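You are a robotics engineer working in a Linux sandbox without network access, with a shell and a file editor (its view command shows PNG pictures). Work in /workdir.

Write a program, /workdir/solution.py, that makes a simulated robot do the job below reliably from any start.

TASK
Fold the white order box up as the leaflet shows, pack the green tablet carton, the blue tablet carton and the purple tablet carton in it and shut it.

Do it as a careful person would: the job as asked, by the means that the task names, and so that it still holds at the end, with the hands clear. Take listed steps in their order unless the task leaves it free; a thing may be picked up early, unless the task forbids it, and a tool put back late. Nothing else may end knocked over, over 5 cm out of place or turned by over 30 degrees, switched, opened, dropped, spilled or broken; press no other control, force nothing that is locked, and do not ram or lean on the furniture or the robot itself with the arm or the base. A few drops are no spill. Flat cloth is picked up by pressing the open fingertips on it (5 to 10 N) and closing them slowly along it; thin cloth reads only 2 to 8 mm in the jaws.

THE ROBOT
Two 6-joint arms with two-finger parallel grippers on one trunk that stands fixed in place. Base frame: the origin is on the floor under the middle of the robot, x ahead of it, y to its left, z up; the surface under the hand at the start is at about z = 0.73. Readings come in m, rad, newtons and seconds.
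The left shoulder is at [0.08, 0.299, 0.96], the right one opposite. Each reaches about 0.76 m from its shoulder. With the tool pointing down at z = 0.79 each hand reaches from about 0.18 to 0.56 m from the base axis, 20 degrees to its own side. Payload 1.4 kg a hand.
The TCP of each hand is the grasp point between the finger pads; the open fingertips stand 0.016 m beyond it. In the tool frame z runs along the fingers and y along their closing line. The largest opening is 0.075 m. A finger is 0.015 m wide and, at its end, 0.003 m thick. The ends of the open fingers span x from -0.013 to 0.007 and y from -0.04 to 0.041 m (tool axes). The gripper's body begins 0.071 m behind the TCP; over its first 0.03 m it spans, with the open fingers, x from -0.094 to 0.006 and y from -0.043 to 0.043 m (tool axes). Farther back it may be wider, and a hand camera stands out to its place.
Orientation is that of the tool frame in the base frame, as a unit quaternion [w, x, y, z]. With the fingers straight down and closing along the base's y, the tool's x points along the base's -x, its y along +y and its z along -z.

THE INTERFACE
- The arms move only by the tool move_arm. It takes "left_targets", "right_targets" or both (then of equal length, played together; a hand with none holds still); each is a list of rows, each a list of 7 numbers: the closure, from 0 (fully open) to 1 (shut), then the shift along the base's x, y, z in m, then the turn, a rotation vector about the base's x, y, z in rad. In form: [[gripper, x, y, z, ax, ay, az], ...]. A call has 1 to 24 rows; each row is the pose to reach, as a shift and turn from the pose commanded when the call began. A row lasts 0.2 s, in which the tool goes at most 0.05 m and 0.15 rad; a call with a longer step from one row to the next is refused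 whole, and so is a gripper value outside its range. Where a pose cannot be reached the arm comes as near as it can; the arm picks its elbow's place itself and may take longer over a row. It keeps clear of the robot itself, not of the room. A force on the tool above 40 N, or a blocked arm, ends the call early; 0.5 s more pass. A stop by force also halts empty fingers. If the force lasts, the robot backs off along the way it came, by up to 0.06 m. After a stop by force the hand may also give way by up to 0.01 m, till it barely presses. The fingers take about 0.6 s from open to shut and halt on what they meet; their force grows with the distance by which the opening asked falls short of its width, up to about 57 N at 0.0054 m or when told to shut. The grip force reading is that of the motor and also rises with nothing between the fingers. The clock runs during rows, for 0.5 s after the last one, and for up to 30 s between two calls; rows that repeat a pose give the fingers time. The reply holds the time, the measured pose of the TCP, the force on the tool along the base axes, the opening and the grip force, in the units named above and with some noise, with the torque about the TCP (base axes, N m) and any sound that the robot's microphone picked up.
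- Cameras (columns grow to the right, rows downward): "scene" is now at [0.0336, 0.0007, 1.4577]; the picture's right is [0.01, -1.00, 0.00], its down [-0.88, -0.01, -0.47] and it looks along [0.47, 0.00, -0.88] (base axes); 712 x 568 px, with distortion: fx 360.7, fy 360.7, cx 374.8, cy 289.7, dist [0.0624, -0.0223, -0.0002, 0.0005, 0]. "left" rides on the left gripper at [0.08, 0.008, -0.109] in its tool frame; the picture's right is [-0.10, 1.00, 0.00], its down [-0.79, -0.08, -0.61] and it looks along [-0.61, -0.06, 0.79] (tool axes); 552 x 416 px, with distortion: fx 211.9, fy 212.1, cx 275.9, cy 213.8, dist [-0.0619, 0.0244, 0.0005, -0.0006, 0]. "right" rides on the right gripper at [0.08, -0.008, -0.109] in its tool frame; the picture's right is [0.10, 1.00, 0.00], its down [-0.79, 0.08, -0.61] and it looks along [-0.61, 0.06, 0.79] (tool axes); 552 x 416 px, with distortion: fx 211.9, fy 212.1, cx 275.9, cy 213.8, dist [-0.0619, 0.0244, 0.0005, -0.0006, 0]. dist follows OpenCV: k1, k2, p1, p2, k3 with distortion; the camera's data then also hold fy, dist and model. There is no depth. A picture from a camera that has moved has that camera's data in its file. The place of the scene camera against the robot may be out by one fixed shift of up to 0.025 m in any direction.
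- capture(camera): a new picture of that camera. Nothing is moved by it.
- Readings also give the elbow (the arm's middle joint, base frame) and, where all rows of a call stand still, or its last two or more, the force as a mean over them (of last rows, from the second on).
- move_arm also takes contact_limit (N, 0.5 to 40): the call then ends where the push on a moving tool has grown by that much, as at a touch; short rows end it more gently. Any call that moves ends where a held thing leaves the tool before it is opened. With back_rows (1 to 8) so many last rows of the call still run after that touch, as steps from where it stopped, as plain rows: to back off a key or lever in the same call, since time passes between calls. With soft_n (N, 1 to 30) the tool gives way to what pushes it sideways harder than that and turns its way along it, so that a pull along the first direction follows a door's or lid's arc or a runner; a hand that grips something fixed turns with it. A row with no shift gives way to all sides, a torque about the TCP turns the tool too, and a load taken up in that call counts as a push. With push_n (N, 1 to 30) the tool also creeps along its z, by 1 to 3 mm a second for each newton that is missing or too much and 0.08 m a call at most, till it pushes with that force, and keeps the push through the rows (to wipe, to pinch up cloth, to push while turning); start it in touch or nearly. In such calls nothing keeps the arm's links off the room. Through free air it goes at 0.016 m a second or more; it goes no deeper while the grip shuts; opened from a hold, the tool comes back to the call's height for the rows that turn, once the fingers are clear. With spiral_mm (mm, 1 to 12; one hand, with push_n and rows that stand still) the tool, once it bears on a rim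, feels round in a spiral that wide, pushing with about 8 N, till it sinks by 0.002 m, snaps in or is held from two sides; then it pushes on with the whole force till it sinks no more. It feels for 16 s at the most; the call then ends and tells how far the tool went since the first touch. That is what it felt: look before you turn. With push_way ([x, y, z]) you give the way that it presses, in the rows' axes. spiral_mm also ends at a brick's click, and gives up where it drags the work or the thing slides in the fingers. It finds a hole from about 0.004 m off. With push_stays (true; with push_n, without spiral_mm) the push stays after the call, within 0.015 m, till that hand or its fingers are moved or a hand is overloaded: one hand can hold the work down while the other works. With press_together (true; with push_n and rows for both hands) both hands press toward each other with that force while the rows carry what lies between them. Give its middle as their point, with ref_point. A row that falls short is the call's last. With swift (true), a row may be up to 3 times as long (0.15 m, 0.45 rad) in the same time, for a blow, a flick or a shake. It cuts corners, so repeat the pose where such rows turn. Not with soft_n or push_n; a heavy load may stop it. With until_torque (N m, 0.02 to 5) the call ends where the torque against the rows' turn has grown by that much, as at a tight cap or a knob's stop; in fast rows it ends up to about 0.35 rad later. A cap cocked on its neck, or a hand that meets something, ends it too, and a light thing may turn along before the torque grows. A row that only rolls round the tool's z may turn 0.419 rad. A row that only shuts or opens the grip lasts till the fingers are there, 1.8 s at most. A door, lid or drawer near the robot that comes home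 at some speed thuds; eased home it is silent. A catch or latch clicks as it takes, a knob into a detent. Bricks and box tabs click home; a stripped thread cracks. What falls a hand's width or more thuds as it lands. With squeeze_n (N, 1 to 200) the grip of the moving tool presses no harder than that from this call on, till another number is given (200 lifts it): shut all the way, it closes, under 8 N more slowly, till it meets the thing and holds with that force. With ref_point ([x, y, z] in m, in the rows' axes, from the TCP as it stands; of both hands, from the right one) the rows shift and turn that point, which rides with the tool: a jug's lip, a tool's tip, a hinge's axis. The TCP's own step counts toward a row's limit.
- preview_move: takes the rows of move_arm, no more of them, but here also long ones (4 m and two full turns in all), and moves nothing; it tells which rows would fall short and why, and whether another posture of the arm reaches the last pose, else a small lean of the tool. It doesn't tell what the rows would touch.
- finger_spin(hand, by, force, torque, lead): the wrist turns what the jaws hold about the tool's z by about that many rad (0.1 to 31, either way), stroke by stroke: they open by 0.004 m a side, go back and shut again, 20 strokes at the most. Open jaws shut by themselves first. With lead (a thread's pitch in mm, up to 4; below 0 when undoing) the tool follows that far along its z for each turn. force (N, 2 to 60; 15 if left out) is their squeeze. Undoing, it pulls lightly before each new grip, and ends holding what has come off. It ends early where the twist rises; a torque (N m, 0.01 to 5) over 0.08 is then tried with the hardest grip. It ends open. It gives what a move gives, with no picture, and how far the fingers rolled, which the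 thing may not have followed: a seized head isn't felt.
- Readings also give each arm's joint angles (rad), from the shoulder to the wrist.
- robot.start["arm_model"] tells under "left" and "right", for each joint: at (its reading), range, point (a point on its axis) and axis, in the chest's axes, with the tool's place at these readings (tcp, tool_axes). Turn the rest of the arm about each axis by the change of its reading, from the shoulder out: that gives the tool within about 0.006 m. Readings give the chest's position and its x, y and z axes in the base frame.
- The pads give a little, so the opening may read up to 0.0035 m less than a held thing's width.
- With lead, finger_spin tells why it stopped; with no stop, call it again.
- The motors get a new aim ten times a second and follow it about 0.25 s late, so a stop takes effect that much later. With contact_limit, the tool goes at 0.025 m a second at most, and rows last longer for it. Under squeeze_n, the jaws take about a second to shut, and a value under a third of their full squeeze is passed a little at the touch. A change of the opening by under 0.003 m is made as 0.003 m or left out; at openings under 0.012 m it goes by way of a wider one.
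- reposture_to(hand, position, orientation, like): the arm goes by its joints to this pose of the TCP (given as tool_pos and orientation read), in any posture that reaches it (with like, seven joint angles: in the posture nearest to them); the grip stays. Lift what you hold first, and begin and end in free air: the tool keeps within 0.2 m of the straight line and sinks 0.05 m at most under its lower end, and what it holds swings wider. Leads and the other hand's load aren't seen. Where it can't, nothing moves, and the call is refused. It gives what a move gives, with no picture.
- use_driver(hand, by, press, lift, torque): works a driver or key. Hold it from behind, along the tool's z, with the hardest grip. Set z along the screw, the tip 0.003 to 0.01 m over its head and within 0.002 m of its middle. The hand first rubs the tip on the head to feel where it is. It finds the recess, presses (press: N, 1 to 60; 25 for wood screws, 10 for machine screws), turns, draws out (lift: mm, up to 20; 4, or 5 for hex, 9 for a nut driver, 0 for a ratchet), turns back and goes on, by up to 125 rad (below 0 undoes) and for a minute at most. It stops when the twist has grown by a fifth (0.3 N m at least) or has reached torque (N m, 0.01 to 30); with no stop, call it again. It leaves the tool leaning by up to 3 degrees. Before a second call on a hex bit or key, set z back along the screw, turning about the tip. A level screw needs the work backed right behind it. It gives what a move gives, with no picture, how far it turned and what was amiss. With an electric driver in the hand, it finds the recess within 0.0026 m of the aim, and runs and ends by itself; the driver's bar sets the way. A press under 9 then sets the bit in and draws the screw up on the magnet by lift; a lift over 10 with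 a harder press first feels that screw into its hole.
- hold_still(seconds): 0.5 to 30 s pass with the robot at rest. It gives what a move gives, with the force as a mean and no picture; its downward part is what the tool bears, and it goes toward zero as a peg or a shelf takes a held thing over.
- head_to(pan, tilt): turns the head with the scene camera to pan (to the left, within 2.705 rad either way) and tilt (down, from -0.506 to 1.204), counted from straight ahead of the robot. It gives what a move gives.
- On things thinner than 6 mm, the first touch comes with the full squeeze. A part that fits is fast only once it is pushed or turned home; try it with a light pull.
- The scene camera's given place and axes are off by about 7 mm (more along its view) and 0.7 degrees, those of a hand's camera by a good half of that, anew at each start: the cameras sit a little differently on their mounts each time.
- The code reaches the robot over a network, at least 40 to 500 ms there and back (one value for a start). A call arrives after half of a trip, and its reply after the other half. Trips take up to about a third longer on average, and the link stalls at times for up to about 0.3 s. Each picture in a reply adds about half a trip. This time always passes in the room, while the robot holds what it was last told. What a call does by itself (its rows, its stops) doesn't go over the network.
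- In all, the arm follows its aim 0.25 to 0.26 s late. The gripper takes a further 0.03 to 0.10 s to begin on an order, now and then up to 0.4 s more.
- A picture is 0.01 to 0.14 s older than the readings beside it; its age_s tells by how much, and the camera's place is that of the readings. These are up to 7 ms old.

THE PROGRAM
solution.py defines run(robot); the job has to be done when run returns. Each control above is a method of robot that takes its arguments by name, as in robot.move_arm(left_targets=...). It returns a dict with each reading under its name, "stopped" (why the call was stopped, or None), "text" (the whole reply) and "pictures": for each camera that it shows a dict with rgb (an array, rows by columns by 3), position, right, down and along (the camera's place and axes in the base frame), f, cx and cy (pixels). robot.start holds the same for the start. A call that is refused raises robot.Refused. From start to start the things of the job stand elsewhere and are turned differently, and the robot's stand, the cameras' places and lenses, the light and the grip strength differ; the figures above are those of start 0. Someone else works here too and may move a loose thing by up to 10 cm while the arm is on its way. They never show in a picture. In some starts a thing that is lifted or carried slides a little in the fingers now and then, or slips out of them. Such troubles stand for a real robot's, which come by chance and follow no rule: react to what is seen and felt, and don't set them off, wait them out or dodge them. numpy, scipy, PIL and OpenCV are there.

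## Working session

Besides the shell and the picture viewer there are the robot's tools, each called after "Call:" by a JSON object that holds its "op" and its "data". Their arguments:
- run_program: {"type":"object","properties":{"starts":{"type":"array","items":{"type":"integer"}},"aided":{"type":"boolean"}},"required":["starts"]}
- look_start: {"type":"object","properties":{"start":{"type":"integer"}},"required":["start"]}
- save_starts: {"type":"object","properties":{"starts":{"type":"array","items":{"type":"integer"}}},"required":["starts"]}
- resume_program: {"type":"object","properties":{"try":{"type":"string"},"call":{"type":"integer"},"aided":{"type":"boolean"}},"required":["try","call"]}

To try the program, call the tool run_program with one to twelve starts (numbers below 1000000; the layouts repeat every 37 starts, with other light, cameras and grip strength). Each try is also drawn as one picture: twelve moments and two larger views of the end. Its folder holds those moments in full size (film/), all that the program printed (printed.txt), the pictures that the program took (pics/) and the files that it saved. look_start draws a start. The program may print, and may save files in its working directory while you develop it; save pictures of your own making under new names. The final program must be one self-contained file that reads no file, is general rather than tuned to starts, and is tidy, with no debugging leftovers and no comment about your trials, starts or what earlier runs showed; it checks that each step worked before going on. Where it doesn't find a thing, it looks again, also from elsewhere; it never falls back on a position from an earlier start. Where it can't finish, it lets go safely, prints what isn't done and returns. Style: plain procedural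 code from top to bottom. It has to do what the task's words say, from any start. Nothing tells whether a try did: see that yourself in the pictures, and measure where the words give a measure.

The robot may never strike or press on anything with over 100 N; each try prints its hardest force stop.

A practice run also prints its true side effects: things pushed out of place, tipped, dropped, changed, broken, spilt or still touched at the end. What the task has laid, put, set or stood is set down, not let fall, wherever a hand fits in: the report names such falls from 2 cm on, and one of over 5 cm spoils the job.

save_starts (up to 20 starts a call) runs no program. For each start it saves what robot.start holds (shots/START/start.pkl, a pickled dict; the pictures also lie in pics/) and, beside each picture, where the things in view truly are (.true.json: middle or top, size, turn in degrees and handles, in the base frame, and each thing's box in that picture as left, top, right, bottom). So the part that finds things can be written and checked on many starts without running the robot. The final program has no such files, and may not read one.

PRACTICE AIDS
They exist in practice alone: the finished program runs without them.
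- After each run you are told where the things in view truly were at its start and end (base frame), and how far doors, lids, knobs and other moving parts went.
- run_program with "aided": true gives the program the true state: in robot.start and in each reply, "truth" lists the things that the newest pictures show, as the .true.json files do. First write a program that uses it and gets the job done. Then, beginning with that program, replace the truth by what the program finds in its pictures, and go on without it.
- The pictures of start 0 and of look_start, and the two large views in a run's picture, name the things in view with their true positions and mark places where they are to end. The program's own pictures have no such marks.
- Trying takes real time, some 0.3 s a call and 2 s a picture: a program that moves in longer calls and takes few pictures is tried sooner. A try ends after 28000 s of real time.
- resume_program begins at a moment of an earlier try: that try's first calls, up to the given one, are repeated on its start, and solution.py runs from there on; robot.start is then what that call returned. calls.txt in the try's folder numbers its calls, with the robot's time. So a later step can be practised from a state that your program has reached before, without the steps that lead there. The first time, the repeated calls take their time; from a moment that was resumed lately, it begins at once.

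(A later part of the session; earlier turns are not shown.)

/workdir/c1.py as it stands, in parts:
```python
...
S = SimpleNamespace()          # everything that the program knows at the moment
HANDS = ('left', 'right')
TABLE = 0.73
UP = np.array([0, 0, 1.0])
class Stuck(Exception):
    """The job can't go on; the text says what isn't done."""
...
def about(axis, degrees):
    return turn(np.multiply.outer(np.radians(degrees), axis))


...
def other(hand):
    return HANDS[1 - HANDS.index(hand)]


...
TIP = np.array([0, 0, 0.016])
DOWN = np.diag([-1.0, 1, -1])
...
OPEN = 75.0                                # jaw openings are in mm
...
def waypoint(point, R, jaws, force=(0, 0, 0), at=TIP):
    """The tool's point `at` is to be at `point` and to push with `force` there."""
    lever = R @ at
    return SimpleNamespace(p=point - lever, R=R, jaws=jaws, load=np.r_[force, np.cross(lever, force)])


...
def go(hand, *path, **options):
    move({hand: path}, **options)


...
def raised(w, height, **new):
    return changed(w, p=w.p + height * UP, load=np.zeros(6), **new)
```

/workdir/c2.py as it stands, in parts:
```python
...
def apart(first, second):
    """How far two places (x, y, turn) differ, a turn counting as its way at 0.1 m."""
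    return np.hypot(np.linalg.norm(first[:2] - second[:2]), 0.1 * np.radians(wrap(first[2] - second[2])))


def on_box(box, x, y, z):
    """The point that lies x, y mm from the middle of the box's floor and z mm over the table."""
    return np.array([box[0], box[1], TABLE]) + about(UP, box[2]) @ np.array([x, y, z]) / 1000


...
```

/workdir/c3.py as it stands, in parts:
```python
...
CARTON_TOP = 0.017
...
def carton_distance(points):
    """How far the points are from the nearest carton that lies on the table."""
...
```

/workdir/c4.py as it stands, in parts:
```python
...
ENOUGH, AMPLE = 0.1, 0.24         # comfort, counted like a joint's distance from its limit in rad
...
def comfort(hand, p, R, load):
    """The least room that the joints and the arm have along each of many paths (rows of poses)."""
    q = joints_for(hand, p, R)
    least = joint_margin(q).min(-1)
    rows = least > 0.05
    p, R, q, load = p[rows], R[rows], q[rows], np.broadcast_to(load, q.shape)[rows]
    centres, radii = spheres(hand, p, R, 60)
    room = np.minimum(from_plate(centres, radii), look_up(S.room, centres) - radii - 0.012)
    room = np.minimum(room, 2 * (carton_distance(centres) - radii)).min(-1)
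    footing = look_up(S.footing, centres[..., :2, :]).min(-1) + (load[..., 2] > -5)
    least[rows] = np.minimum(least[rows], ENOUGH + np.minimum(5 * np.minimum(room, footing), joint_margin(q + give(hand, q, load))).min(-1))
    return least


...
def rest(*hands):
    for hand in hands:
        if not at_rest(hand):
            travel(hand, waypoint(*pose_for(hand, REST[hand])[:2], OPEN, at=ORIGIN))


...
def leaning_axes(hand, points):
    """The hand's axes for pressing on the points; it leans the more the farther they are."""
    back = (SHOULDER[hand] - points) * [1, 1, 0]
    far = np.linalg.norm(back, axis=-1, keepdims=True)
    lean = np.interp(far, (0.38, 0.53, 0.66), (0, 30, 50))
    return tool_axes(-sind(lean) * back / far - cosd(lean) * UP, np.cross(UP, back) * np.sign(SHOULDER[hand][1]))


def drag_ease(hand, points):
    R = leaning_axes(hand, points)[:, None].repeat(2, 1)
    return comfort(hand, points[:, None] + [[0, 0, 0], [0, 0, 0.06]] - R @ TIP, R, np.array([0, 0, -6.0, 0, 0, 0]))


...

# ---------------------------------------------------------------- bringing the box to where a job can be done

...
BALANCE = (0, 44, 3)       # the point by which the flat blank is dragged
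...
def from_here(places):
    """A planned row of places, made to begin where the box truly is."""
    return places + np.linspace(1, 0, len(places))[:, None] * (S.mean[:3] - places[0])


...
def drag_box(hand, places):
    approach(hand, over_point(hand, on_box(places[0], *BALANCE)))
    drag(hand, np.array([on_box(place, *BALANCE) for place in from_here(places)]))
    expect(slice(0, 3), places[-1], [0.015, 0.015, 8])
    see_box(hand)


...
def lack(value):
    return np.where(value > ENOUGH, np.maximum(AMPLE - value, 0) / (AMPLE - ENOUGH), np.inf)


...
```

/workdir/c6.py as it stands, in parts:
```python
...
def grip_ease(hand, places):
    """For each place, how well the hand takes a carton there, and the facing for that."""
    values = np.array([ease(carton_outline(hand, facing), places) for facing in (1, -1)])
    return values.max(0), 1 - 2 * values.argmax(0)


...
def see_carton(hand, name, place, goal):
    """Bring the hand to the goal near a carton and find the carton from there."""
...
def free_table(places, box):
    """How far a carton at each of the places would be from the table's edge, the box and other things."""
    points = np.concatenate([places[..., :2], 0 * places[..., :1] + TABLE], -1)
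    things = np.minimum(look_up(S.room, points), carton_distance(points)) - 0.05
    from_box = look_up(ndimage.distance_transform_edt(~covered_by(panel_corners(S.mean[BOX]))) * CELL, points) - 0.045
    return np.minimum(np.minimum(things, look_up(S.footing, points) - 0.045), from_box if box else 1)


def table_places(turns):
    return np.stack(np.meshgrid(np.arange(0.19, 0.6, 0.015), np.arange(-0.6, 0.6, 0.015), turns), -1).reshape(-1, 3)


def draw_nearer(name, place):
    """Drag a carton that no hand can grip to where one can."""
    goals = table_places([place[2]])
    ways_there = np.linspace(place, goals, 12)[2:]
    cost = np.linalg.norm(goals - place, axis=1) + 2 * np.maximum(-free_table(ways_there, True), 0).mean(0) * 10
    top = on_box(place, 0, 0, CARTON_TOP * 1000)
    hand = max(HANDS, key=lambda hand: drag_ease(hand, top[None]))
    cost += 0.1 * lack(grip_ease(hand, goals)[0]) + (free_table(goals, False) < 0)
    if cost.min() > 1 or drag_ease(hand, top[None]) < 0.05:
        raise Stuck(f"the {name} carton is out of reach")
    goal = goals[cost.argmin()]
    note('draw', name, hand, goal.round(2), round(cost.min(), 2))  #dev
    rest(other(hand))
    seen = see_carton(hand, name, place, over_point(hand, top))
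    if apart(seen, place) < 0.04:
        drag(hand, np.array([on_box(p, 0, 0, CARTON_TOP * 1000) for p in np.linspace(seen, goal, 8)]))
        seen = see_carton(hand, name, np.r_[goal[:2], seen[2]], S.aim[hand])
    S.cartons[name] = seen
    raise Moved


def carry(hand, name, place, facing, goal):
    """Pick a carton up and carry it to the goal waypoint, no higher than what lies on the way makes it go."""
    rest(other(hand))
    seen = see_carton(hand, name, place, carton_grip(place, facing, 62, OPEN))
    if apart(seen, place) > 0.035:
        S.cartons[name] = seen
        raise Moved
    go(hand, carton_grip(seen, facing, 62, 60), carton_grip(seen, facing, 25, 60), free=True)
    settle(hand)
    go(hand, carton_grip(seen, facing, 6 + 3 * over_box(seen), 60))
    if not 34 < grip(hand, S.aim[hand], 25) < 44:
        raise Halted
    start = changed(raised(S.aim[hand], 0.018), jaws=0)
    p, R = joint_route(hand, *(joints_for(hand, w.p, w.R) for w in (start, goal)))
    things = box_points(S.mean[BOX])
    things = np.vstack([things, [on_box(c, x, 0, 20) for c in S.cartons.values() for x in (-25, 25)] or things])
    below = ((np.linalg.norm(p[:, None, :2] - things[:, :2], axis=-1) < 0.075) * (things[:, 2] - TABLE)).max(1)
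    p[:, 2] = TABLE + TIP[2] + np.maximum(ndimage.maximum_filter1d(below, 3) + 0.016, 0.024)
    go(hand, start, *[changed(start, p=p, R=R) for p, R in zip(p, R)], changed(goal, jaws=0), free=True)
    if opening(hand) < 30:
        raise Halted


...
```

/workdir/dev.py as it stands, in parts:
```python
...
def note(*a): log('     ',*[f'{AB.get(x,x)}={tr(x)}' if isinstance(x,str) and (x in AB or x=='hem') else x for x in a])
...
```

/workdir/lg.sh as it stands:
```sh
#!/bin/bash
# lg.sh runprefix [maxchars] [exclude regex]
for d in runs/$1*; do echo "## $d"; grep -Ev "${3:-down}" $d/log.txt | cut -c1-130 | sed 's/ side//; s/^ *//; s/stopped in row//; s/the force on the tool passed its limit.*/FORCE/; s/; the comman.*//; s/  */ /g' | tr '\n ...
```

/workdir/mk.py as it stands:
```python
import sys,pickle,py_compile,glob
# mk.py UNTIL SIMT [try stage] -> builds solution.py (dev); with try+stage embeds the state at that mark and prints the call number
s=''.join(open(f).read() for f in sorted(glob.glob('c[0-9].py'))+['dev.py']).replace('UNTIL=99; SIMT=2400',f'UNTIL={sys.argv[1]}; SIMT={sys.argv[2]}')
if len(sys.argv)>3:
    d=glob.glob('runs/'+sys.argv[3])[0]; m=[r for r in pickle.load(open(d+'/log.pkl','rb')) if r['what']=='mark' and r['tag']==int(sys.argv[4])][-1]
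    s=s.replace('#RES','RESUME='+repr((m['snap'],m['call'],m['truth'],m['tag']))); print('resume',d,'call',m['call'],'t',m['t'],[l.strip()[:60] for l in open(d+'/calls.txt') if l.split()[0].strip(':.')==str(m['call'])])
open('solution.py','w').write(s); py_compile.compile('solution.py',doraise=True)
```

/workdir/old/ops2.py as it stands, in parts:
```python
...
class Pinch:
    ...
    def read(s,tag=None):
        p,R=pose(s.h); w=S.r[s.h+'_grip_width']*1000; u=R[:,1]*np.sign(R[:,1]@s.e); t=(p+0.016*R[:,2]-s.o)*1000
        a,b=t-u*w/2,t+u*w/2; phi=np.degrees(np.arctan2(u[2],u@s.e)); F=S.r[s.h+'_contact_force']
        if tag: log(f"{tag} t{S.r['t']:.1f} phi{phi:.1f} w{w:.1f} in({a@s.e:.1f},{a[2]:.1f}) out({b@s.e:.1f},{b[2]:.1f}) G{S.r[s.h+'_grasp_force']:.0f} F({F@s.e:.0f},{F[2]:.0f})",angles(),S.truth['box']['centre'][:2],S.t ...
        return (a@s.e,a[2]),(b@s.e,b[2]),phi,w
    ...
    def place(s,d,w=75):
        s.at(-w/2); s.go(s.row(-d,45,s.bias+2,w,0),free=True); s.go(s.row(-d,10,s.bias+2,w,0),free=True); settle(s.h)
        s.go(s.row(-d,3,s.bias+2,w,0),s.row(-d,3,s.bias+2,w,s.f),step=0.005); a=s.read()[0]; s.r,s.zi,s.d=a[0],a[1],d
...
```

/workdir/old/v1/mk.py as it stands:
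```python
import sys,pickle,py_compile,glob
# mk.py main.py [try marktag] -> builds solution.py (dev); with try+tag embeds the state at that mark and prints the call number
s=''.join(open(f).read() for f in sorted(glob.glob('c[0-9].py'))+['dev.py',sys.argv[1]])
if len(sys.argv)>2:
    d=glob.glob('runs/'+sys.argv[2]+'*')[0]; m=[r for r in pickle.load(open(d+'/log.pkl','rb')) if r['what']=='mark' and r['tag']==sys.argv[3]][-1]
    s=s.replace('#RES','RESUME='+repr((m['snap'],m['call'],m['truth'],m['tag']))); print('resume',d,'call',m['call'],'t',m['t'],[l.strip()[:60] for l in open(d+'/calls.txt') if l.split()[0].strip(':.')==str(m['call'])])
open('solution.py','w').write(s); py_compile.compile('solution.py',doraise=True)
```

```bash
cd /workdir; python3 - <<'E'
import re
s=open('c4.py').read()
old=s[s.index('def drag_ease(hand, points):'):s.index('# ---------------------------------------------------------------- bringing the box')]
new='''def drag_ease(hand, points, R=None):
    """How well the hand presses on each of the points, or on one point with each of the axes R."""
    R = (leaning_axes(hand, points) if R is None else R)[:, None].repeat(2, 1)
    return comfort(hand, points[..., None, :] + [[0, 0, 0], [0, 0, 0.06]] - R @ TIP, R, np.array([0, 0, -6.0, 0, 0, 0]))


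def over_point(hand, point):
    return waypoint(point + 0.07 * UP, leaning_axes(hand, point), OPEN)


def drag(hand, points, axes):
    """Press the shut fingers on the first point and draw what lies under them through the others."""
    first, last = waypoint(points[0], axes[0], 0), waypoint(points[-1], axes[-1], 0)
    go(hand, *[raised(first, 0.07)] * 2, raised(first, 0.01), free=True)
    ahead = np.gradient(points, axis=0)
    pulls = 3.5 * ahead / (np.linalg.norm(ahead, axis=1, keepdims=True) + 1e-9)
    pulls[-1] = 0
    go(hand, first, waypoint(points[0], first.R, 0, -6 * UP),
       *[waypoint(point, R, 0, pull - 6 * UP) for point, R, pull in zip(points, axes, pulls)], step=0.01)
    go(hand, last, raised(last, 0.07), raised(last, 0.07, jaws=OPEN))


'''
s=s.replace(old,new)
s=s.replace('''    drag(hand, np.array([on_box(place, *BALANCE) for place in from_here(places)]))
''','''    points = np.array([on_box(place, *BALANCE) for place in from_here(places)])
    drag(hand, points, leaning_axes(hand, points))
''')
s=s.replace('''    room = np.minimum(room, 2 * (carton_distance(centres) - radii)).min(-1)
''','''    room = np.minimum(room, 2 * (carton_distance(centres) - radii)).min(-1)
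    room = np.minimum(room, (centres[..., 2] - radii - TABLE - 0.01)[..., 6:].min(-1))
''')
open('c4.py','w').write(s)
s=open('c6.py').read()
old=s[s.index('def draw_nearer'):s.index('def carry(')]
new='''def draw_nearer(name, place):
    """Drag a carton that no hand can grip to where one can."""
    leanings = np.array([about(UP, a) @ about([0, 1, 0], lean) @ about(UP, b - a) @ DOWN
                         for lean in (8, 20, 32, 44, 54) for a in range(0, 360, 20) for b in range(0, 360, 20)])
    top = np.array([0, 0, 1000 * CARTON_TOP])
    hand = max(HANDS, key=lambda hand: drag_ease(hand, on_box(place, *top), leanings).max())
    goals = table_places([place[2]])
    cost = np.linalg.norm(goals - place, axis=1) + 20 * np.maximum(-free_table(np.linspace(place, goals, 12)[2:], True), 0).mean(0)
    cost += 0.1 * lack(grip_ease(hand, goals)[0]) + (free_table(goals, False) < 0)
    goal = goals[cost.argmin()]
    eases = np.minimum(*(drag_ease(hand, on_box(end, *top), leanings) for end in (place, goal)))
    if cost.min() > 1 or eases.max() < 0.05:
        raise Stuck(f"the {name} carton is out of reach")
    R = leanings[(np.minimum(eases, AMPLE) - 0.1 * leanings[:, 2, 2]).argmax()]
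    note('draw', name, hand, goal.round(2), round(cost.min(), 2), round(eases.max(), 2), R[:, 2].round(2))  #dev
    rest(other(hand))
    seen = see_carton(hand, name, place, waypoint(on_box(place, *top) + 0.07 * UP, R, OPEN))
    if apart(seen, place) < 0.04:
        drag(hand, np.array([on_box(p, *top) for p in np.linspace(seen, goal, 8)]), [R] * 8)
        seen = see_carton(hand, name, np.r_[goal[:2], seen[2]], S.aim[hand])
    S.cartons[name] = seen
    raise Moved


'''
s=s.replace(old,new)
open('c6.py','w').write(s)
E
python3 mk.py 1 400; for r in 47 45 39; do python3 mock.py 058_start$r -1 MOCK,Error,RANGE,tight,plan,leg,way,park,' to ',draw; done
```

```text
058_start47 ok 0 warn 8 legs 336 calls 760 s cpu 11
tight travel right [-0.021 -0.022 -0.023 -0.022 -0.012 -0.012]|tight travel right [-0.021 -0.022 -0.023 -0.022 -0.012 -0.012]|park green 0.17 ['left'] {'left': 0.24, 'right': 0.37}|to left [ 0.28 0. 90. ]|park green 0.11 ['left', 'right'] {'left': 0.24, 'right': 0.37}|to right [ 0.24 -0.57 0. ]|tight travel right [-0.023 -0.026 -0.025 -0.024 -0.031 -0.031]|park blue 0.25 [] {'left': 0.24, 'right': 0.37}|park purple 0.22 ['right'] {'left': 0.24, 'right': 0.37}|to right [ 0.25 -0.49 90. ]|tight travel right [-0.036 -0.036 -0.036 -0.036 -0.018 -0.018]|plan Rs=0 37 [ 0.41 -0.15 96. ] legs 1|leg right None None [ 0.41 -0.15 96. ]|tight travel right [-0.025 -0.025 -0.025 -0.025 -0.01 -0.01 ]|way ('right', 'left side', -1) 0.25|way ('right', 'right side', 1) 0.25|plan Rbe=0 38 [ 0.37 -0.13 411. ] legs 1|leg right left side. -1 [ 0.37 -0.13 51. ]|way ('right', -1, -1) 0.28|way ('right', 1, 1) 0.27|way ('right', -1, 1) 0.24|plan Lbe=0 16 [ 0.37 -0.13 366. ] legs 1|leg right right side. -1 [ 0.37 -0.13 6. ]|way ('right', 1, -1) 0.28|way ('right', 'left side', 1) 0.35|way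 ('right', 'hem', -1) 0.28|plan front 16 [ 0.37 -0.07 351. ] legs 1|leg right left side. 1 [ 0.37 -0.07 -9. ]|way ('left', -1) 0.25|tight travel left [-0.002 -0.017 -0.005 0.005 -0.035 -0.035]|way ('left', 'right lid wing', -1) 0.21|tight travel right [-0.02 -0.02 -0.02 -0.02 -0.012 -0.012]|plan Lw=0 18 [ 0.27 -0.17 306. ] legs 1|leg right right side. -1 [ 0.27 -0.17 -54. ]|tight travel right [-0.031 -0.03 -0.027 -0.026 -0.025 -0.025]|way ('right', 'lid flap', -1) 0.25|way ('right', 'left lid wing', 1) 0.25|way ('right', 50, 1) 0.26|tight travel right [-0.016 -0.014 -0.014 -0.022 -0.025 -0.025]|draw blue left [ 0.33 0.14 126. ] 0.17 0.16 [-0.5 -0.18 -0.85]|tight travel right [-0.028 -0.024 -0.02 -0.018 -0.03 -0.03 ]|plan blue carton 15 [ 0.29 -0.17 -39. ] legs 1|leg right right side. -1 [ 0.29 -0.17 -39. ]|tight travel right [-0.032 -0.028 -0.025 -0.023 -0.029 -0.029]|way ('right', 0, -1) 0.28|plan purple carton 15 [ 0.31 -0.17 -24. ] legs 1|leg right right side. -1 [ 0.31 -0.17 -24. ]|way ('right', -50, -1) 0.25|tight travel right [-0.022 -0.022 -0.022 -0.022 -0.013 -0.013]|plan lid=0 20 [ 0.37 0.03 -9. ] legs 1|leg right front wall. -1 [ 0.37 0.03 -9. ]|way ('right', -1) 0.24|tight travel right [-0.026 -0.027 -0.027 -0.03 -0.016 -0.016]
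058_start45 ok 2 warn 5 legs 313 calls 708 s cpu 8
tight travel right [-0.038 -0.032 -0.028 -0.026 -0.009 -0.009]|tight travel right [-0.038 -0.032 -0.028 -0.026 -0.009 -0.009]|park green 0.08 ['left', 'right'] {'left': 0.05, 'right': 0.37}|to right [ 0.28 -0.49 120. ]|tight travel right [-0.047 -0.047 -0.045 -0.043 -0.017 -0.016]|park blue 0.18 [] {'left': 0.05, 'right': 0.29}|draw blue right [ 0.48 -0.13 -55. ] 0.05 0.26 [ 0.26 0.22 -0.94]|tight travel right [-0.047 -0.047 -0.047 -0.047 -0.008 -0.008]|park blue 0.16 ['right'] {'left': 0.05, 'right': 0.29}|to right [ 0.27 -0.4 270. ]|park purple 0.37 [] {'left': 0.05, 'right': 0.24}|plan Rs=0 56 [ 0.34 -0.12 -150. ] legs 1|leg right None None [ 0.34 -0.12 -150. ]|way ('right', 'left side', 1) 0.28|plan Rs=0 22 [ 0.34 -0.12 -150. ] legs 0|way ('right', 'right side', -1) 0.17|way ('right', 1, -1) 0.32|way ('right', -1, -1) 0.31|plan Rbe=0 25 [ 0.36 -0.1 45. ] legs 1|leg right left side. -1 [ 0.36 -0.1 -315. ]|way ('right', 1, 1) 0.3|way ('right', -1, 1) 0.24|way ('right', 'hem', -1) 0.28|way ('right', 'right side', -1) 0.28|plan front 31 [ 0.32 -0.04 -180. ] legs 1|leg right left side. -1 [ 0.32 -0.04 -180. ]|way ('right', 1) 0.21|way ('right', 'lid flap', -1) 0.28|plan Rw=0 16 [ 0.38 -0.04 165. ] legs 1|leg right front wall. 1 [ 0.38 -0.04 -195. ]|way ('right', 'left lid wing', -1) 0.26|way ('right', 'right lid wing', 1) 0.24|way ('right', 50, 1) 0.31|tight travel right [-0.041 -0.042 -0.042 -0.042 -0.008 -0.008]|way ('right', 0, 1) 0.27|tight travel right [-0.008 -0.007 -0.007 -0.007 0.007 0.008]|draw purple right [ 0.3 -0.49 -33. ] 0.95 0.22 [-0.09 0.52 -0.85]|tight travel right [-0.047 -0.047 -0.047 -0.047 -0.007 -0.008]|way ('right', -50, -1) 0.21|plan lid=0 61 [ 0.36 -0.06 15. ] legs 1|leg right right side. 1 [ 0.36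 -0.06 -345. ]|plan lid=0 41 [ 0.36 -0.06 -345. ] legs 0|way ('right', -1) 0.1|RANGE 310 left [-0.83 1.42 0.24 1.58 -0.05 -1.09]|MOCK out of range left [-0.83 1.43 0.24 1.59 -0.06 -1.1 ] ['work_through', 'shut_lid', 'go']|tight travel right [-0.047 -0.047 -0.047 -0.047 -0.009 -0.009]
058_start39 ok 0 warn 10 legs 360 calls 817 s cpu 14
tight travel right [-0.032 -0.031 -0.029 -0.029 -0.01 -0.01 ]|tight travel right [-0.032 -0.031 -0.029 -0.029 -0.01 -0.01 ]|park green 0.2 ['left'] {'left': 0.23, 'right': 0.37}|to left [ 0.36 0.03 330. ]|park green 0.05 ['left', 'right'] {'left': 0.23, 'right': 0.37}|to right [ 0.27 -0.52 180. ]|tight travel right [-0.024 -0.024 -0.024 -0.037 -0.011 -0.011]|park blue 0.27 [] {'left': 0.23, 'right': 0.37}|park purple 0.15 ['right'] {'left': 0.23, 'right': 0.37}|to right [ 0.27 -0.45 270. ]|tight travel right [-0.028 -0.028 -0.028 -0.028 -0.01 -0.01 ]|plan Rs=0 34 [ 0.37 0.1 -93. ] legs 1|leg right None None [ 0.37 0.1 -93. ]|tight travel right [-0.033 -0.033 -0.03 -0.03 -0.009 -0.009]|way ('left', 'left side', 1) 0.24|tight travel right [-0.036 -0.033 -0.032 -0.032 -0.006 -0.006]|way ('left', 'right side', -1) 0.24|way ('left', 1, -1) 0.22|plan Rbe=0 40 [ 0.37 0.12 -18. ] legs 1|leg left left side. 1 [ 0.37 0.12 -18. ]|way ('left', 1, 1) 0.3|way ('left', -1, 1) 0.25|plan Lfe=0 16 [ 0.41 0.12 12. ] legs 1|leg left left side. -1 [ 0.41 0.12 12. ]|way ('left', -1, -1) 0.25|way ('left', 'left side', -1) 0.39|plan hem=0 15 [ 0.41 0.14 357. ] legs 1|leg left left side. -1 [ 0.41 0.14 -3. ]|way ('left', 'right side', -1) 0.25|way ('left', 'hem', -1) 0.24|plan front 21 [ 0.39 0.1 192. ] legs 1|leg left right side. -1 [ 0.39 0.1 -168. ]|way ('right', 1) 0.25|tight travel right [-0.041 -0.037 -0.037 -0.036 -0.041 -0.034]|plan Rw=0 39 [ 0.37 -0. -168.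 ] legs 1|leg left front wall. 1 [ 0.37 -0. -168. ]|tight travel right [-0.04 -0.037 -0.037 -0.036 -0.008 -0.008]|way ('right', 'lid flap', -1) 0.25|tight travel right [-0.035 -0.036 -0.035 -0.034 -0.009 -0.009]|way ('right', 'left lid wing', 1) 0.25|plan Rw=0 20 [ 0.37 0.1 -18. ] legs 1|leg left right side. -1 [ 0.37 0.1 -18. ]|tight travel right [-0.043 -0.043 -0.043 -0.038 -0.01 -0.01 ]|way ('left', 'right lid wing', 1) 0.26|plan green carton 16 [ 0.37 0.04 12. ] legs 1|leg left left side. -1 [ 0.37 0.04 12. ]|way ('right', -50, -1) 0.26|draw blue left [ 0.49 0.27 139. ] 0.14 0.31 [ 0.41 -0.34 -0.85]|tight travel right [-0.032 -0.032 -0.031 -0.032 -0.007 -0.007]|way ('left', 0, 1) 0.28|plan purple carton 17 [ 0.37 -0.06 357. ] legs 1|leg right front wall. -1 [ 0.37 -0.06 -3. ]|tight travel right [-0.043 -0.043 -0.042 -0.021 -0.011 -0.011]|way ('right', 50, 1) 0.24|tight travel right [-0.028 -0.028 -0.028 -0.028 -0.007 -0.007]|plan lid=0 17 [ 0.37 0.04 -3. ] legs 1|leg right front wall. -1 [ 0.37 0.04 -3. ]|way ('right', -1) 0.26|tight travel right [-0.033 -0.03 -0.032 -0.033 -0.01 -0.01 ]
```

```bash
cd /workdir; python3 mk.py 9 1500
```

```text
(no output)
```

Call:
{"op": "run_program", "data": {"starts": [0,1,4,10], "aided": true}}

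```text
start 0: the program ran to its end; ended at 1500 s after 899 calls; force stops 2, the hardest at 52 N; side effects: av board tipped; av post1 tipped; av post2 tipped; av post3 tipped; av post2 was pushed out of place; av post3 was pushed out of place; picture: runs/059_start0/film.png
truly, at the start (base frame, m): white order box middle [0.434, 0.044, 0.731], turned 101.0 degrees; green tablet carton middle [0.507, 0.284, 0.738], turned -150.0 degrees; white order box inside top [0.433, 0.044, 0.733], turned 101.0 degrees; blue tablet carton middle [0.34, 0.274, 0.738], turned 31.0 degrees; purple tablet carton middle [0.34, -0.217, 0.738], turned -18.0 degrees; white order box right side middle [0.414, 0.149, 0.731], turned to 0.0 degrees (shut 90.0, open 0.0); white order box right back ear middle [0.339, 0.134, 0.731], turned to 0.0 degrees (shut 90.0, open 0.0); white order box right front ear middle [0.491, 0.164, 0.731], turned to -0.0 degrees (shut 90.0, open 0.0); white order box left lid wing middle [0.304, -0.08, 0.731], turned to 0.0 degrees (shut 90.0, open 0.0); white order box lid flap middle [0.222, 0.002, 0.731], turned to 0.0 degrees (shut 90.0, open 0.0); white order box lid middle [0.288, 0.015, 0.731], turned to -0.0 degrees (shut 90.0, open 0.0); white order box right lid wing middle [0.267, 0.11, 0.731], turned to 0.0 degrees (shut 90.0, open 0.0); white order box left back ear middle [0.38, -0.076, 0.731], turned to 0.0 degrees (shut 90.0, open 0.0); white order box back wall middle [0.359, 0.029, 0.731], turned to -0.0 degrees (shut 90.0, open 0.0); white order box front wall middle [0.51, 0.059, 0.731], turned to -0.0 degrees (shut 90.0, open 0.0); white order box wall top middle [0.534, 0.063, 0.731], turned to -0.0 degrees (shut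 90.0, open 0.0)
truly, at the end (base frame, m): white order box middle [0.352, 0.082, 0.731], turned -2.0 degrees; green tablet carton middle [0.407, 0.087, 0.741], turned 89.0 degrees; white order box inside top [0.352, 0.084, 0.733], turned -2.0 degrees; blue tablet carton middle [0.357, 0.088, 0.741], turned 88.0 degrees; purple tablet carton middle [0.305, 0.095, 0.741], turned -92.0 degrees; white order box right back ear middle [0.417, 0.134, 0.752], turned to 88.9 degrees (shut 90.0, open 0.0); white order box right side middle [0.439, 0.08, 0.752], turned to 90.2 degrees (shut 90.0, open 0.0); white order box wall top middle [0.351, 0.029, 0.773], turned to 82.6 degrees (shut 90.0, open 0.0); white order box inner wall middle [0.351, 0.033, 0.753], turned to 96.4 degrees (shut 90.0, open 0.0); white order box front wall middle [0.351, 0.026, 0.752], turned to 89.3 degrees (shut 90.0, open 0.0); white order box back wall middle [0.354, 0.16, 0.732], turned to 0.1 degrees (shut 90.0, open 0.0); white order box left front ear middle [0.29, 0.031, 0.752], turned to 89.5 degrees (shut 90.0, open 0.0); white order box right lid wing middle [0.438, 0.232, 0.746], turned to 92.3 degrees (shut 90.0, open 0.0); white order box left side middle [0.266, 0.085, 0.752], turned to 90.1 degrees (shut 90.0, open 0.0); white order box lid middle [0.356, 0.232, 0.732], turned to -0.0 degrees (shut 90.0, open 0.0); white order box left back ear middle [0.289, 0.145, 0.752], turned to 71.2 degrees (shut 90.0, open 0.0)
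truly, parts that move: white order box right side turns from 90 (shut) to 0 (open) degrees: 0 at the start, 0 to 137.9 on the way, 90.2 at the end; white order box right back ear turns from 90 (shut) to 0 (open) degrees: 0 at the start, -7.4 to 172 on the way, 88.9 at the end; white order box right front ear turns from 90 (shut) to 0 (open) degrees: -0 at the start, -7.4 to 172 on the way, 89.5 at the end; white order box left lid wing turns from 90 (shut) to 0 (open) degrees: 0 at the start, 0 to 161.7 on the way, 85.7 at the end; white order box lid flap turns from 90 (shut) to 0 (open) degrees: 0 at the start, 0 to 71.7 on the way, 33 at the end; white order box lid turns from 90 (shut) to 0 (open) degrees: -0 at the start, -0.2 to 0.6 on the way, -0 at the end; white order box right lid wing turns from 90 (shut) to 0 (open) degrees: 0 at the start, 0 to 171.6 on the way, 92.3 at the end; white order box left back ear turns from 90 (shut) to 0 (open) degrees: 0 at the start, -0.1 to 151.2 on the way, 71.2 at the end

start 1: the program ran to its end; ended at 479 s after 253 calls; force stops 0; side effects: av board was pushed out of place; av post2 was pushed out of place; picture: runs/059_start1/film.png
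truly, at the start (base frame, m): white order box middle [0.291, 0.069, 0.731], turned -67.0 degrees; green tablet carton middle [0.32, 0.284, 0.738], turned 88.0 degrees; white order box inside top [0.292, 0.069, 0.733], turned -67.0 degrees; blue tablet carton middle [0.512, 0.281, 0.738], turned -146.0 degrees; purple tablet carton middle [0.287, -0.189, 0.738], turned 126.0 degrees; white order box right front ear middle [0.259, -0.06, 0.731], turned to -0.0 degrees (shut 90.0, open 0.0); white order box front wall middle [0.219, 0.039, 0.731], turned to -0.0 degrees (shut 90.0, open 0.0); white order box right side middle [0.332, -0.03, 0.731], turned to 0.0 degrees (shut 90.0, open 0.0); white order box wall top middle [0.197, 0.03, 0.731], turned to -0.0 degrees (shut 90.0, open 0.0); white order box inner wall middle [0.176, 0.021, 0.731], turned to -0.0 degrees (shut 90.0, open 0.0); white order box left lid wing middle [0.394, 0.216, 0.731], turned to 0.0 degrees (shut 90.0, open 0.0); white order box left back ear middle [0.32, 0.197, 0.731], turned to 0.0 degrees (shut 90.0, open 0.0); white order box right back ear middle [0.402, -0.001, 0.731], turned to 0.0 degrees (shut 90.0, open 0.0); white order box back wall middle [0.362, 0.098, 0.731], turned to -0.0 degrees (shut 90.0, open 0.0); white order box left side middle [0.25, 0.168, 0.731], turned to 0.0 degrees (shut 90.0, open 0.0); white order box left front ear middle [0.177, 0.137, 0.731], turned to -0.0 degrees (shut 90.0, open 0.0)
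truly, at the end (base frame, m): white order box middle [0.311, 0.181, 0.732], turned 172.0 degrees; green tablet carton middle [0.189, -0.613, 0.738], turned -120.0 degrees; white order box inside top [0.31, 0.18, 0.733], turned 172.0 degrees; blue tablet carton middle [0.512, 0.281, 0.738], turned -146.0 degrees; purple tablet carton middle [0.251, -0.329, 0.738], turned -91.0 degrees; white order box right side middle [0.216, 0.194, 0.75], turned to 64.2 degrees (shut 90.0, open 0.0); white order box right back ear middle [0.23, 0.14, 0.76], turned to 92.2 degrees (shut 90.0, open 0.0); white order box right front ear middle [0.226, 0.272, 0.75], turned to -1.0 degrees (shut 90.0, open 0.0); white order box back wall middle [0.3, 0.105, 0.732], turned to -0.0 degrees (shut 90.0, open 0.0); white order box front wall middle [0.321, 0.258, 0.732], turned to 0.1 degrees (shut 90.0, open 0.0); white order box wall top middle [0.324, 0.282, 0.732], turned to 0.7 degrees (shut 90.0, open 0.0); white order box right lid wing middle [0.194, 0.044, 0.732], turned to 0.5 degrees (shut 90.0, open 0.0); white order box left back ear middle [0.381, 0.118, 0.761], turned to 89.4 degrees (shut 90.0, open 0.0); white order box inner wall middle [0.327, 0.305, 0.732], turned to 0.0 degrees (shut 90.0, open 0.0); white order box lid middle [0.291, 0.033, 0.732], turned to 0.0 degrees (shut 90.0, open 0.0); white order box left front ear middle [0.393, 0.224, 0.763], turned to 90.5 degrees (shut 90.0, open 0.0)
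truly, parts that move: white order box right front ear turns from 90 (shut) to 0 (open) degrees: -0 at the start, -1.8 to -0 on the way, -1 at the end; white order box front wall turns from 90 (shut) to 0 (open) degrees: -0 at the start, -0.1 to 0.8 on the way, 0.1 at the end; white order box right side turns from 90 (shut) to 0 (open) degrees: 0 at the start, 0 to 135.2 on the way, 64.2 at the end; white order box wall top turns from 90 (shut) to 0 (open) degrees: -0 at the start, -0.1 to 0.7 on the way, 0.7 at the end; white order box inner wall turns from 90 (shut) to 0 (open) degrees: -0 at the start, -0 to -0 on the way, 0 at the end; white order box left lid wing turns from 90 (shut) to 0 (open) degrees: 0 at the start, 0 to 0.4 on the way, 0.4 at the end; white order box left back ear turns from 90 (shut) to 0 (open) degrees: 0 at the start, 0 to 172 on the way, 89.4 at the end; white order box right back ear turns from 90 (shut) to 0 (open) degrees: 0 at the start, -1.8 to 171.5 on the way, 92.2 at the end

start 4: the program ran to its end; ended at 1222 s after 792 calls; force stops 1, the hardest at 40 N; side effects: order on the floor; av board was pushed out of place; picture: runs/059_start4/film.png
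truly, at the start (base frame, m): white order box middle [0.359, 0.01, 0.731], turned -93.0 degrees; green tablet carton middle [0.303, 0.261, 0.738], turned -142.0 degrees; white order box inside top [0.361, 0.01, 0.733], turned -93.0 degrees; blue tablet carton middle [0.516, 0.186, 0.738], turned -15.0 degrees; purple tablet carton middle [0.472, -0.189, 0.738], turned 132.0 degrees; white order box right front ear middle [0.275, -0.093, 0.731], turned to -0.0 degrees (shut 90.0, open 0.0); white order box right side middle [0.354, -0.097, 0.731], turned to 0.0 degrees (shut 90.0, open 0.0); white order box right back ear middle [0.43, -0.1, 0.731], turned to 0.0 degrees (shut 90.0, open 0.0); white order box front wall middle [0.282, 0.014, 0.731], turned to -0.0 degrees (shut 90.0, open 0.0); white order box wall top middle [0.258, 0.015, 0.731], turned to -0.0 degrees (shut 90.0, open 0.0); white order box inner wall middle [0.234, 0.016, 0.731], turned to 0.0 degrees (shut 90.0, open 0.0); white order box back wall middle [0.436, 0.006, 0.731], turned to -0.0 degrees (shut 90.0, open 0.0); white order box left front ear middle [0.286, 0.121, 0.731], turned to -0.0 degrees (shut 90.0, open 0.0); white order box left side middle [0.364, 0.117, 0.731], turned to 0.0 degrees (shut 90.0, open 0.0); white order box right lid wing middle [0.506, -0.094, 0.731], turned to 0.0 degrees (shut 90.0, open 0.0); white order box lid middle [0.508, 0.003, 0.731], turned to -0.0 degrees (shut 90.0, open 0.0)
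truly, at the end (base frame, m): white order box middle [0.357, 0.03, 0.731], turned -11.0 degrees; green tablet carton middle [0.35, 0.179, 0.008], turned 24.0 degrees; white order box inside top [0.357, 0.032, 0.733], turned -11.0 degrees; blue tablet carton middle [0.239, 0.159, 0.738], turned -124.0 degrees; purple tablet carton middle [0.306, 0.037, 0.741], turned -104.0 degrees; grooved post middle [0.249, -0.525, 0.794], turned -124.0 degrees; grooved post middle [0.27, -0.473, 0.794], turned -142.0 degrees; grooved post middle [0.292, -0.421, 0.794], turned -113.0 degrees; peg board middle [0.271, -0.473, 0.744], turned -112.0 degrees; white order box left lid wing middle [0.303, 0.181, 0.784], turned to 87.4 degrees (shut 90.0, open 0.0); white order box lid flap middle [0.394, 0.217, 0.807], turned to 58.0 degrees (shut 90.0, open 0.0)
truly, parts that move: white order box right front ear turns from 90 (shut) to 0 (open) degrees: -0 at the start, -5.5 to 172 on the way, 88.6 at the end; white order box right side turns from 90 (shut) to 0 (open) degrees: 0 at the start, 0 to 137 on the way, 79.7 at the end; white order box right back ear turns from 90 (shut) to 0 (open) degrees: 0 at the start, -5.5 to 172 on the way, 83.7 at the end; white order box front wall turns from 90 (shut) to 0 (open) degrees: -0 at the start, -1.9 to 91.6 on the way, 5.3 at the end; white order box wall top turns from 90 (shut) to 0 (open) degrees: -0 at the start, -0.2 to 140.5 on the way, 69.6 at the end; white order box inner wall turns from 90 (shut) to 0 (open) degrees: 0 at the start, -5.4 to 13.3 on the way, 0.4 at the end; white order box back wall turns from 90 (shut) to 0 (open) degrees: -0 at the start, -0.9 to 63.4 on the way, 25.2 at the end; white order box left front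 ear turns from 90 (shut) to 0 (open) degrees: -0 at the start, -0.2 to 172 on the way, 89 at the end

start 10: the program ran to its end; ended at 1102 s after 714 calls; force stops 4, the hardest at 40 N; side effects: av board was pushed out of place; av post1 was pushed out of place; picture: runs/059_start10/film.png
truly, at the start (base frame, m): white order box middle [0.471, -0.092, 0.731], turned 96.0 degrees; green tablet carton middle [0.333, 0.162, 0.738], turned -123.0 degrees; white order box inside top [0.469, -0.092, 0.733], turned 96.0 degrees; blue tablet carton middle [0.219, 0.185, 0.738], turned 126.0 degrees; purple tablet carton middle [0.344, -0.271, 0.738], turned -149.0 degrees; white order box left back ear middle [0.407, -0.206, 0.731], turned to 0.0 degrees (shut 90.0, open 0.0); white order box left lid wing middle [0.331, -0.205, 0.731], turned to 0.0 degrees (shut 90.0, open 0.0); white order box left side middle [0.483, -0.198, 0.731], turned to 0.0 degrees (shut 90.0, open 0.0); white order box back wall middle [0.394, -0.1, 0.731], turned to -0.0 degrees (shut 90.0, open 0.0); white order box lid middle [0.323, -0.108, 0.731], turned to -0.0 degrees (shut 90.0, open 0.0); white order box right back ear middle [0.383, 0.006, 0.731], turned to 0.0 degrees (shut 90.0, open 0.0); white order box right side middle [0.459, 0.015, 0.731], turned to 0.0 degrees (shut 90.0, open 0.0); grooved post middle [0.343, -0.474, 0.794], turned -90.0 degrees; white order box right lid wing middle [0.309, -0.012, 0.731], turned to 0.0 degrees (shut 90.0, open 0.0); white order box lid flap middle [0.256, -0.116, 0.731], turned to 0.0 degrees (shut 90.0, open 0.0); white order box left front ear middle [0.561, -0.189, 0.731], turned to -0.0 degrees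 (shut 90.0, open 0.0)
truly, at the end (base frame, m): white order box middle [0.122, -0.245, 0.731], turned -52.0 degrees; green tablet carton middle [0.187, -0.603, 0.738], turned 90.0 degrees; blue tablet carton middle [0.194, 0.194, 0.738], turned 118.0 degrees; purple tablet carton middle [0.251, -0.405, 0.738], turned -120.0 degrees; white order box lid flap middle [0.293, -0.112, 0.732], turned to 0.3 degrees (shut 90.0, open 0.0); white order box right lid wing middle [0.301, -0.229, 0.732], turned to 1.8 degrees (shut 90.0, open 0.0); white order box lid middle [0.24, -0.154, 0.732], turned to -0.1 degrees (shut 90.0, open 0.0); white order box right back ear middle [0.205, -0.263, 0.754], turned to 87.3 degrees (shut 90.0, open 0.0); white order box left lid wing middle [0.192, -0.087, 0.746], turned to 90.4 degrees (shut 90.0, open 0.0); white order box back wall middle [0.183, -0.198, 0.732], turned to -0.1 degrees (shut 90.0, open 0.0); white order box left back ear middle [0.128, -0.158, 0.754], turned to 76.9 degrees (shut 90.0, open 0.0); white order box right side middle [0.176, -0.315, 0.752], turned to 84.7 degrees (shut 90.0, open 0.0); white order box right front ear middle [0.117, -0.328, 0.754], turned to 86.2 degrees (shut 90.0, open 0.0); white order box left side middle [0.068, -0.175, 0.752], turned to 85.6 degrees (shut 90.0, open 0.0); white order box inner wall middle [0.073, -0.282, 0.773], turned to 52.4 degrees (shut 90.0, open 0.0); white order box front wall middle [0.066, -0.288, 0.747], turned to 49.2 degrees (shut 90.0, open 0.0)
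truly, parts that move: white order box left back ear turns from 90 (shut) to 0 (open) degrees: 0 at the start, -6.7 to 153.5 on the way, 76.9 at the end; white order box left lid wing turns from 90 (shut) to 0 (open) degrees: 0 at the start, 0 to 169.8 on the way, 90.4 at the end; white order box left side turns from 90 (shut) to 0 (open) degrees: 0 at the start, 0 to 137.5 on the way, 85.6 at the end; white order box back wall turns from 90 (shut) to 0 (open) degrees: -0 at the start, -0.3 to 2 on the way, -0.1 at the end; white order box lid turns from 90 (shut) to 0 (open) degrees: -0 at the start, -0.2 to 0.3 on the way, -0.1 at the end; white order box right back ear turns from 90 (shut) to 0 (open) degrees: 0 at the start, -3.1 to 172 on the way, 87.3 at the end; white order box right side turns from 90 (shut) to 0 (open) degrees: 0 at the start, 0 to 135.8 on the way, 84.7 at the end; white order box right lid wing turns from 90 (shut) to 0 (open) degrees: 0 at the start, -0.2 to 1.8 on the way, 1.8 at the end
```

```bash
cd /workdir; ./lg.sh 059_start0 14000 | head -c 7000
```

```text
## runs/059_start0
look 5 s q0.81 [-30. -2. 0.] |look 9 l q0.76 [-8. -5. 0.] |tight travel right [-0.047 -0.047 -0.047 -0.047 -0.043 -0.043]|look 15 r q0.79 [-0. -4. 1.] |tight travel right [-0.047 -0.047 -0.047 -0.047 -0.043 -0.043]|look 19 s q0.82 [-0. -4. 1.] |== MARK 0 call 19 t 52 [ 0.43 0.04 101.55] |park green 0.25 ['left'] {'left': 0.3, 'right': 0.37}|to left [ 0.25 0.29 270. ]|carton green q0.78 [0. 3. 2. 0.]|grip 38.6|carton green q0.75 [3. 3. 1. 0.]|park blue 0.25 ['left'] {'left': 0.27, 'right': 0.37}|park purple 0.23 ['right'] {'left': 0.26, 'right': 0.37}|to right [ 0.25 -0.58 240. ]|tight travel right [-0.047 -0.047 -0.045 -0.043 -0.021 -0.021]|carton purple q0.82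 [-4. -1. 1. 0.]|grip 38.6|carton purple q0.76 [ 6. 16. -1. 0.]|== MARK 1 call 56 t 119 [ 0.43 0.04 101.55] |plan Rs=0 41 [ 0.39 -0.12 101.55] legs 1|leg right None None [ 0.39 -0.12 101.55]|tight travel right [-0.047 -0.047 -0.047 -0.047 -0.019 -0.019]|look 60 r q0.80 [ 0. -4. 1.] |look 65 r q0.74 [-3. -3. 0.] |plan Rs=0 34 [ 0.39 -0.11 99.37] legs 1|leg right None None [ 0.39 -0.11 99.37]|look 68 r q0.76 [-3. -2. 0.] |look 73 r q0.75 [-3. -3. 0.] |way ('right', 'left', -1) 0.19|look 76 r q0.81 [-1. -3. 0.] |stroke 0 -27 5 Ls=1 lead 24 -6|look 86 r q0.80 [-0. -3. 0.] Ls8/1|stroke 8 -28 5 Ls=5 lead 27 -8|look 96 r q0.80 [ 2. -3. 0.] Ls10/5|stroke 10 -28 5 Ls=58 lead 30 -7|look 106 r q0.80 [ 1. -3. 0.] Ls28/26|stroke 28 -33 4 Ls=77 lead 55 3|closed Ls=133 19 19|look 119 r q0.79 [ 2. -4. 0.] Ls83/79|plan Rs=0 15 [ 0.39 -0.09 115.09] legs 1|leg right left. -1 [ 0.39 -0.09 115.09]|look 122 r q0.74 [ 2. -3. 0.] |grip 2.2|look 129 r q0.75 [ 3. -4. 0.] |way ('right', 'right', 1) 0.24|look 132 r q0.85 [ 5. -2. 0.] |stroke 0 -26 4 Rs=1 lead 23 -8|look 142 r q0.85 [5. 0. 1.] Rs9/1|stroke 9 -29 4 Rs=25 lead 30 -8|look 152 r q0.85 [6. 0. 1.] Rs23/22|stroke 23 -31 3 Rs=90 lead 53 -1|closed Rs=137 16 17|look 165 r q0.84 [8. 1. 1.] Rs83/82|== MARK 2 call 165 t 314 [ 0.4 -0.09 114.75] Rs82 Ls78|plan Rbe=0 43 [ 0.36 -0.11 369.75] legs 1|leg right right. 1 [ 0.36 -0.11 9.75]|look 168 r q0.86 [8. 1. 1.] |grip 2.2|look 175 r q0.81 [8. 2. 1.] |way ('right', -1, 1) 0.27|look 178 r q0.87 [7. 2. 1.] |swept Rfe=172 Rs=48|look 190 r q0.87 [5. 1. 0.] Rfe91/90|way ('right', 1, -1) 0.27|look 194 r q0.83 [6. 1. 0.] |swept Lbe=151 Ls=59|look 206 r q0.83 [ 5. 1. -0.] Lbe81/78|way ('right', 1, 1) 0.22|look 209 r q0.82 [8. 2. 0.] |swept Rbe=172 Rs=46|look 221 r q0.80 [7. 4. 0.] Rbe93/91|plan Lfe=0 17 [ 0.42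 -0.06 58.11] legs 1|leg right left. -1 [ 0.42 -0.06 58.11]|look 225 r q0.75 [9. 5. 0.] |grip 2.2|look 232 r q0.76 [6. 3. 1.] |way ('right', -1, -1) 0.23|look 235 r q0.81 [7. 2. 1.] |swept Lfe=172 Ls=54|look 247 r q0.83 [6. 1. 1.] Lfe88/89|== MARK 3 call 247 t 466 [ 0.42 -0.06 55.13] Rs66 Ls64 Rfe90 Lfe89 Rbe90 Lbe77|way ('right', 'left', -1) 0.38|look 250 r q0.77 [6. 3. 1.] |grip 2.2|look 257 r q0.74 [7. 4. 0.] |plan hem=1 16 [ 0.38 -0.08 54.16] legs 1|leg right left. -1 [ 0.38 -0.08 54.16]|look 260 r q0.76 [7. 4. 0.] |grip 2.2|look 267 r q0.76 [8. 3. 0.] |way ('right', 'right', -1) 0.24|look 271 r q0.70 [8. 4. 0.] |grip 2.2|look 278 r q0.74 [9. 5. 0.] |way ('right', 'hem', -1) 0.22|look 281 r q0.84 [11. 4. 0.] |stroke 0 -30 2 hem=0 lead 27 -8|look 290 r q0.83 [12. 2. 1.] wt1/2 iw1/-2|stroke 2 -30 2 hem=1 lead 26 -8|look 300 r q0.82 [13. 2. 0.] wt1/2 iw1/-1|stroke 2 -28 2 hem=3 lead 25 -8|look 310 r q0.82 [13. 2. 1.] wt2/4 iw1/-1|stroke 3 -28 2 hem=9 lead 25 -8|look 320 r q0.81 [13. 1. -0.] wt6/10 iw2/-1|stroke 9 -27 2 hem=59 lead 27 -7|look 330 r q0.79 [13. 1. -0.] wt12/18 iw4/-1|way ('right', 'hem', -1) 0.24|look 333 r q0.80 [13. 2. 0.] wt14/18 iw3/-1|stroke 17 -31 1 hem=81 lead 44 -2|look 343 r q0.79 [11. 2. 1.] wt23/31 iw8/0|stroke 30 -36 2 hem=83 lead 58 -1|closed hem=142 18 18|look 356 r q0.75 [11. 2. 0.] wt55/78 iw29/1|== MARK 4 call 356 t 647 [ 0.36 -0.05 59.09] Rs82 Ls79 Rfe89 Lfe88 Rbe89 Lbe76 wt78|plan front 20 [ 0.34 -0.01 179.09] legs 1|leg right left. -1 [ 0.34 -0.01 179.09]|look 359 r q0.75 [10. 3. 0.] wt55/78 iw28/1|grip 2.2|look 367 r q0.74 [14. 3. 1.] wt55/78 iw27/1|way ('right', 1) 0.24|look 371 r q0.80 [12. 2. 1.] wt56/78 iw26/1|look 377 l q0.77 [10. 2. 1.] wt58/78 iw26/1|grip 2.2|0 [ 4. -2. 3.] 2 fw=18 wt=66 iw=-2|1 [ 3. -6. -3.] 2 fw=54 wt=44 iw=-4|2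 [ 1. -4. -0.] 2 fw=70 wt=39 iw=-5|look 387 l q0.81 [10. 3. 1.] fw28/33 iw26/-2|0 [-1. 1. 1.] 45 fw=33 wt=62 iw=-2|1 [-0. -1. -4.] 45 fw=34 wt=80 iw=1|2 [-1. -0. -2.] 45 fw=44 wt=89 iw=2|3 [-1. 2. -1.] 45 fw=59 wt=81 iw=2|4 [-0. 1. 2.] 45 fw=76 wt=78 iw=1|5 [-0. -2. 1.] 45 fw=85 wt=77 iw=2|6 [ 0. -2. 2.] 39 fw=91 wt=90 iw=5|!! 399 follow 3 (left hand): the held thing left the tool|way ('right', 1) 0.23|look 404 r q0.74 [10. 5. 1.] fw28/47 wt57/78 iw27/1|look 409 l q0.83 [11. 4. 1.] fw48/47 wt57/78 iw27/1|0 [-1. -0. 1.] 45 fw=47 wt=78 iw=1|1 [-3. -1. -1.] 45 fw=47 wt=78 iw=1|2 [-1. -1. -2.] 45 fw=52 wt=79 iw=1|3 [-2. -1. -2.] 45 fw=64 wt=79 iw=1|4 [ 3. -1. -0.] 45 fw=82 wt=73 iw=1|5 [ 2. -2. 0.] 45 fw=86 wt=73 iw=1|6 [ 2. -1. -2.] 39 fw=91 wt=78 iw=7|7 [ 1. -1. -7.] 33 fw=85 wt=96 iw=6|8 [ 0. -4. -16.] 30 fw=86 wt=92 iw=13|9 [ -0. -2. -25.] 34 fw=86 wt=91 iw=14|10 [ -2. 3. -27.] 37 fw=86 wt=91 iw=15|squeezed 20.7 clicks 0|look 430 l q0.79 [8. 4. 1.] fw49/49 wt69/78 iw27/11|way ('right', 1) 0.23|look 434 r q0.76 [9. 3. 1.] wt69/78 iw27/11|look 439 l q0.82 [9. 3. 2.] fw50/49 wt68/78 iw25/11|0 [1. 1. 1.] 45 fw=49 wt=78 iw=11|1 [-1. -1. -2.] 45 fw=49 wt=78 iw=11|2 [ 2. -2. -3.] 45 fw=49 wt=78 iw=11|3 [ 0. -0. -3.] 45 fw=66 wt=78 iw=11|4 [-1. 0. -0.] 45 fw=83 wt=70 iw=11|5 [-1. -1. 1.] 45 fw=85 wt=69 iw=11|6 [-0. -1. 1.] 39 fw=91 wt=80 iw=14|7 [-2. -0. -7.] 34 fw=89 wt=86 iw=17|8 [ -2. -5. -15.] 29 fw=89 wt=82 iw=24|9 [ -1. -4. -23.] 35 fw=90 wt=83 iw=23|10 [ -1. -2. -26.] 38 fw=90 wt=78 iw=32|!! 454 tuck_front 3 (left hand): FORCE|way ('right', 1) 0.23|look 459 r q0.66 [10. 3. 0.] wt68/75|look 464 l q0.82 [10. 3. 1.] fw46/51|0 [ 2. -0. -0.] 45 fw=51 wt=75 iw=24|1 [ 2. -1. -0.] 45 fw=51 wt=75 iw=24|2 [-1. -1. -1.] 45 fw=51 wt=75 iw=24|3 [-3. -1. -2.] 45 fw=66 wt=74 iw=24|4 [-3.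 1. -0.] 45 fw=81 wt=67 iw=23|5 [-2. -1. 3.] 45 fw=83 wt=66 iw=23|!! 476 follow 2 (left hand): the held thing left the tool|way ('right', 1) 0.25|look 481 r q0.74 [11. 3. 0.] |look 486 l q0.84 [9. 3. 1.] fw47/51|0 [-3. 0. -0.] 45 fw=51 wt=73 iw=25|1 [ 0. -2. -2.] 45 fw=51 wt=73 iw=25|2 [ 1. -2. -1.] 45 fw=51 wt=73 iw=25|3 [-1. -0. -2.] 45 fw=65 wt=73 iw=25|4 [ 2. -0. -1.] 45 fw=86 wt=64 iw=22|5 [ 3. -0. 2.] 45 fw=83 wt=65 iw=22|6 [3. 0. 0.] 40 fw=90 wt=69 iw=29|7 [ 1. 1. -5.] 32 fw=85 wt=79 iw=36|8 [-0. -3. 6.] 24 fw=90 wt=98 iw=53|9 [-0. -1. 4.] 31 fw=88 wt=97 iw=50|10 [-1. -0. 2.] 38 fw=88 wt=95 iw=42|!! 505 tuck_front ['heard: click, click']|squeezed 8.4 clicks 2|look 507 l q0.72 [7. 1. 1.] fw82/89|== MARK 5 call 508 t 877 [ 0.33 -0.01 179.83] Rs88 Ls88 Rfe90 Lfe90 Rbe89 Lbe71 fw89 wt82 iw97|way ('right', 'lid flap', -1) 0.28|look 513 r q0.74 [9. 4. 1.] |stroke 0 -36 4 fl=16 lead 43 -8|lo
```

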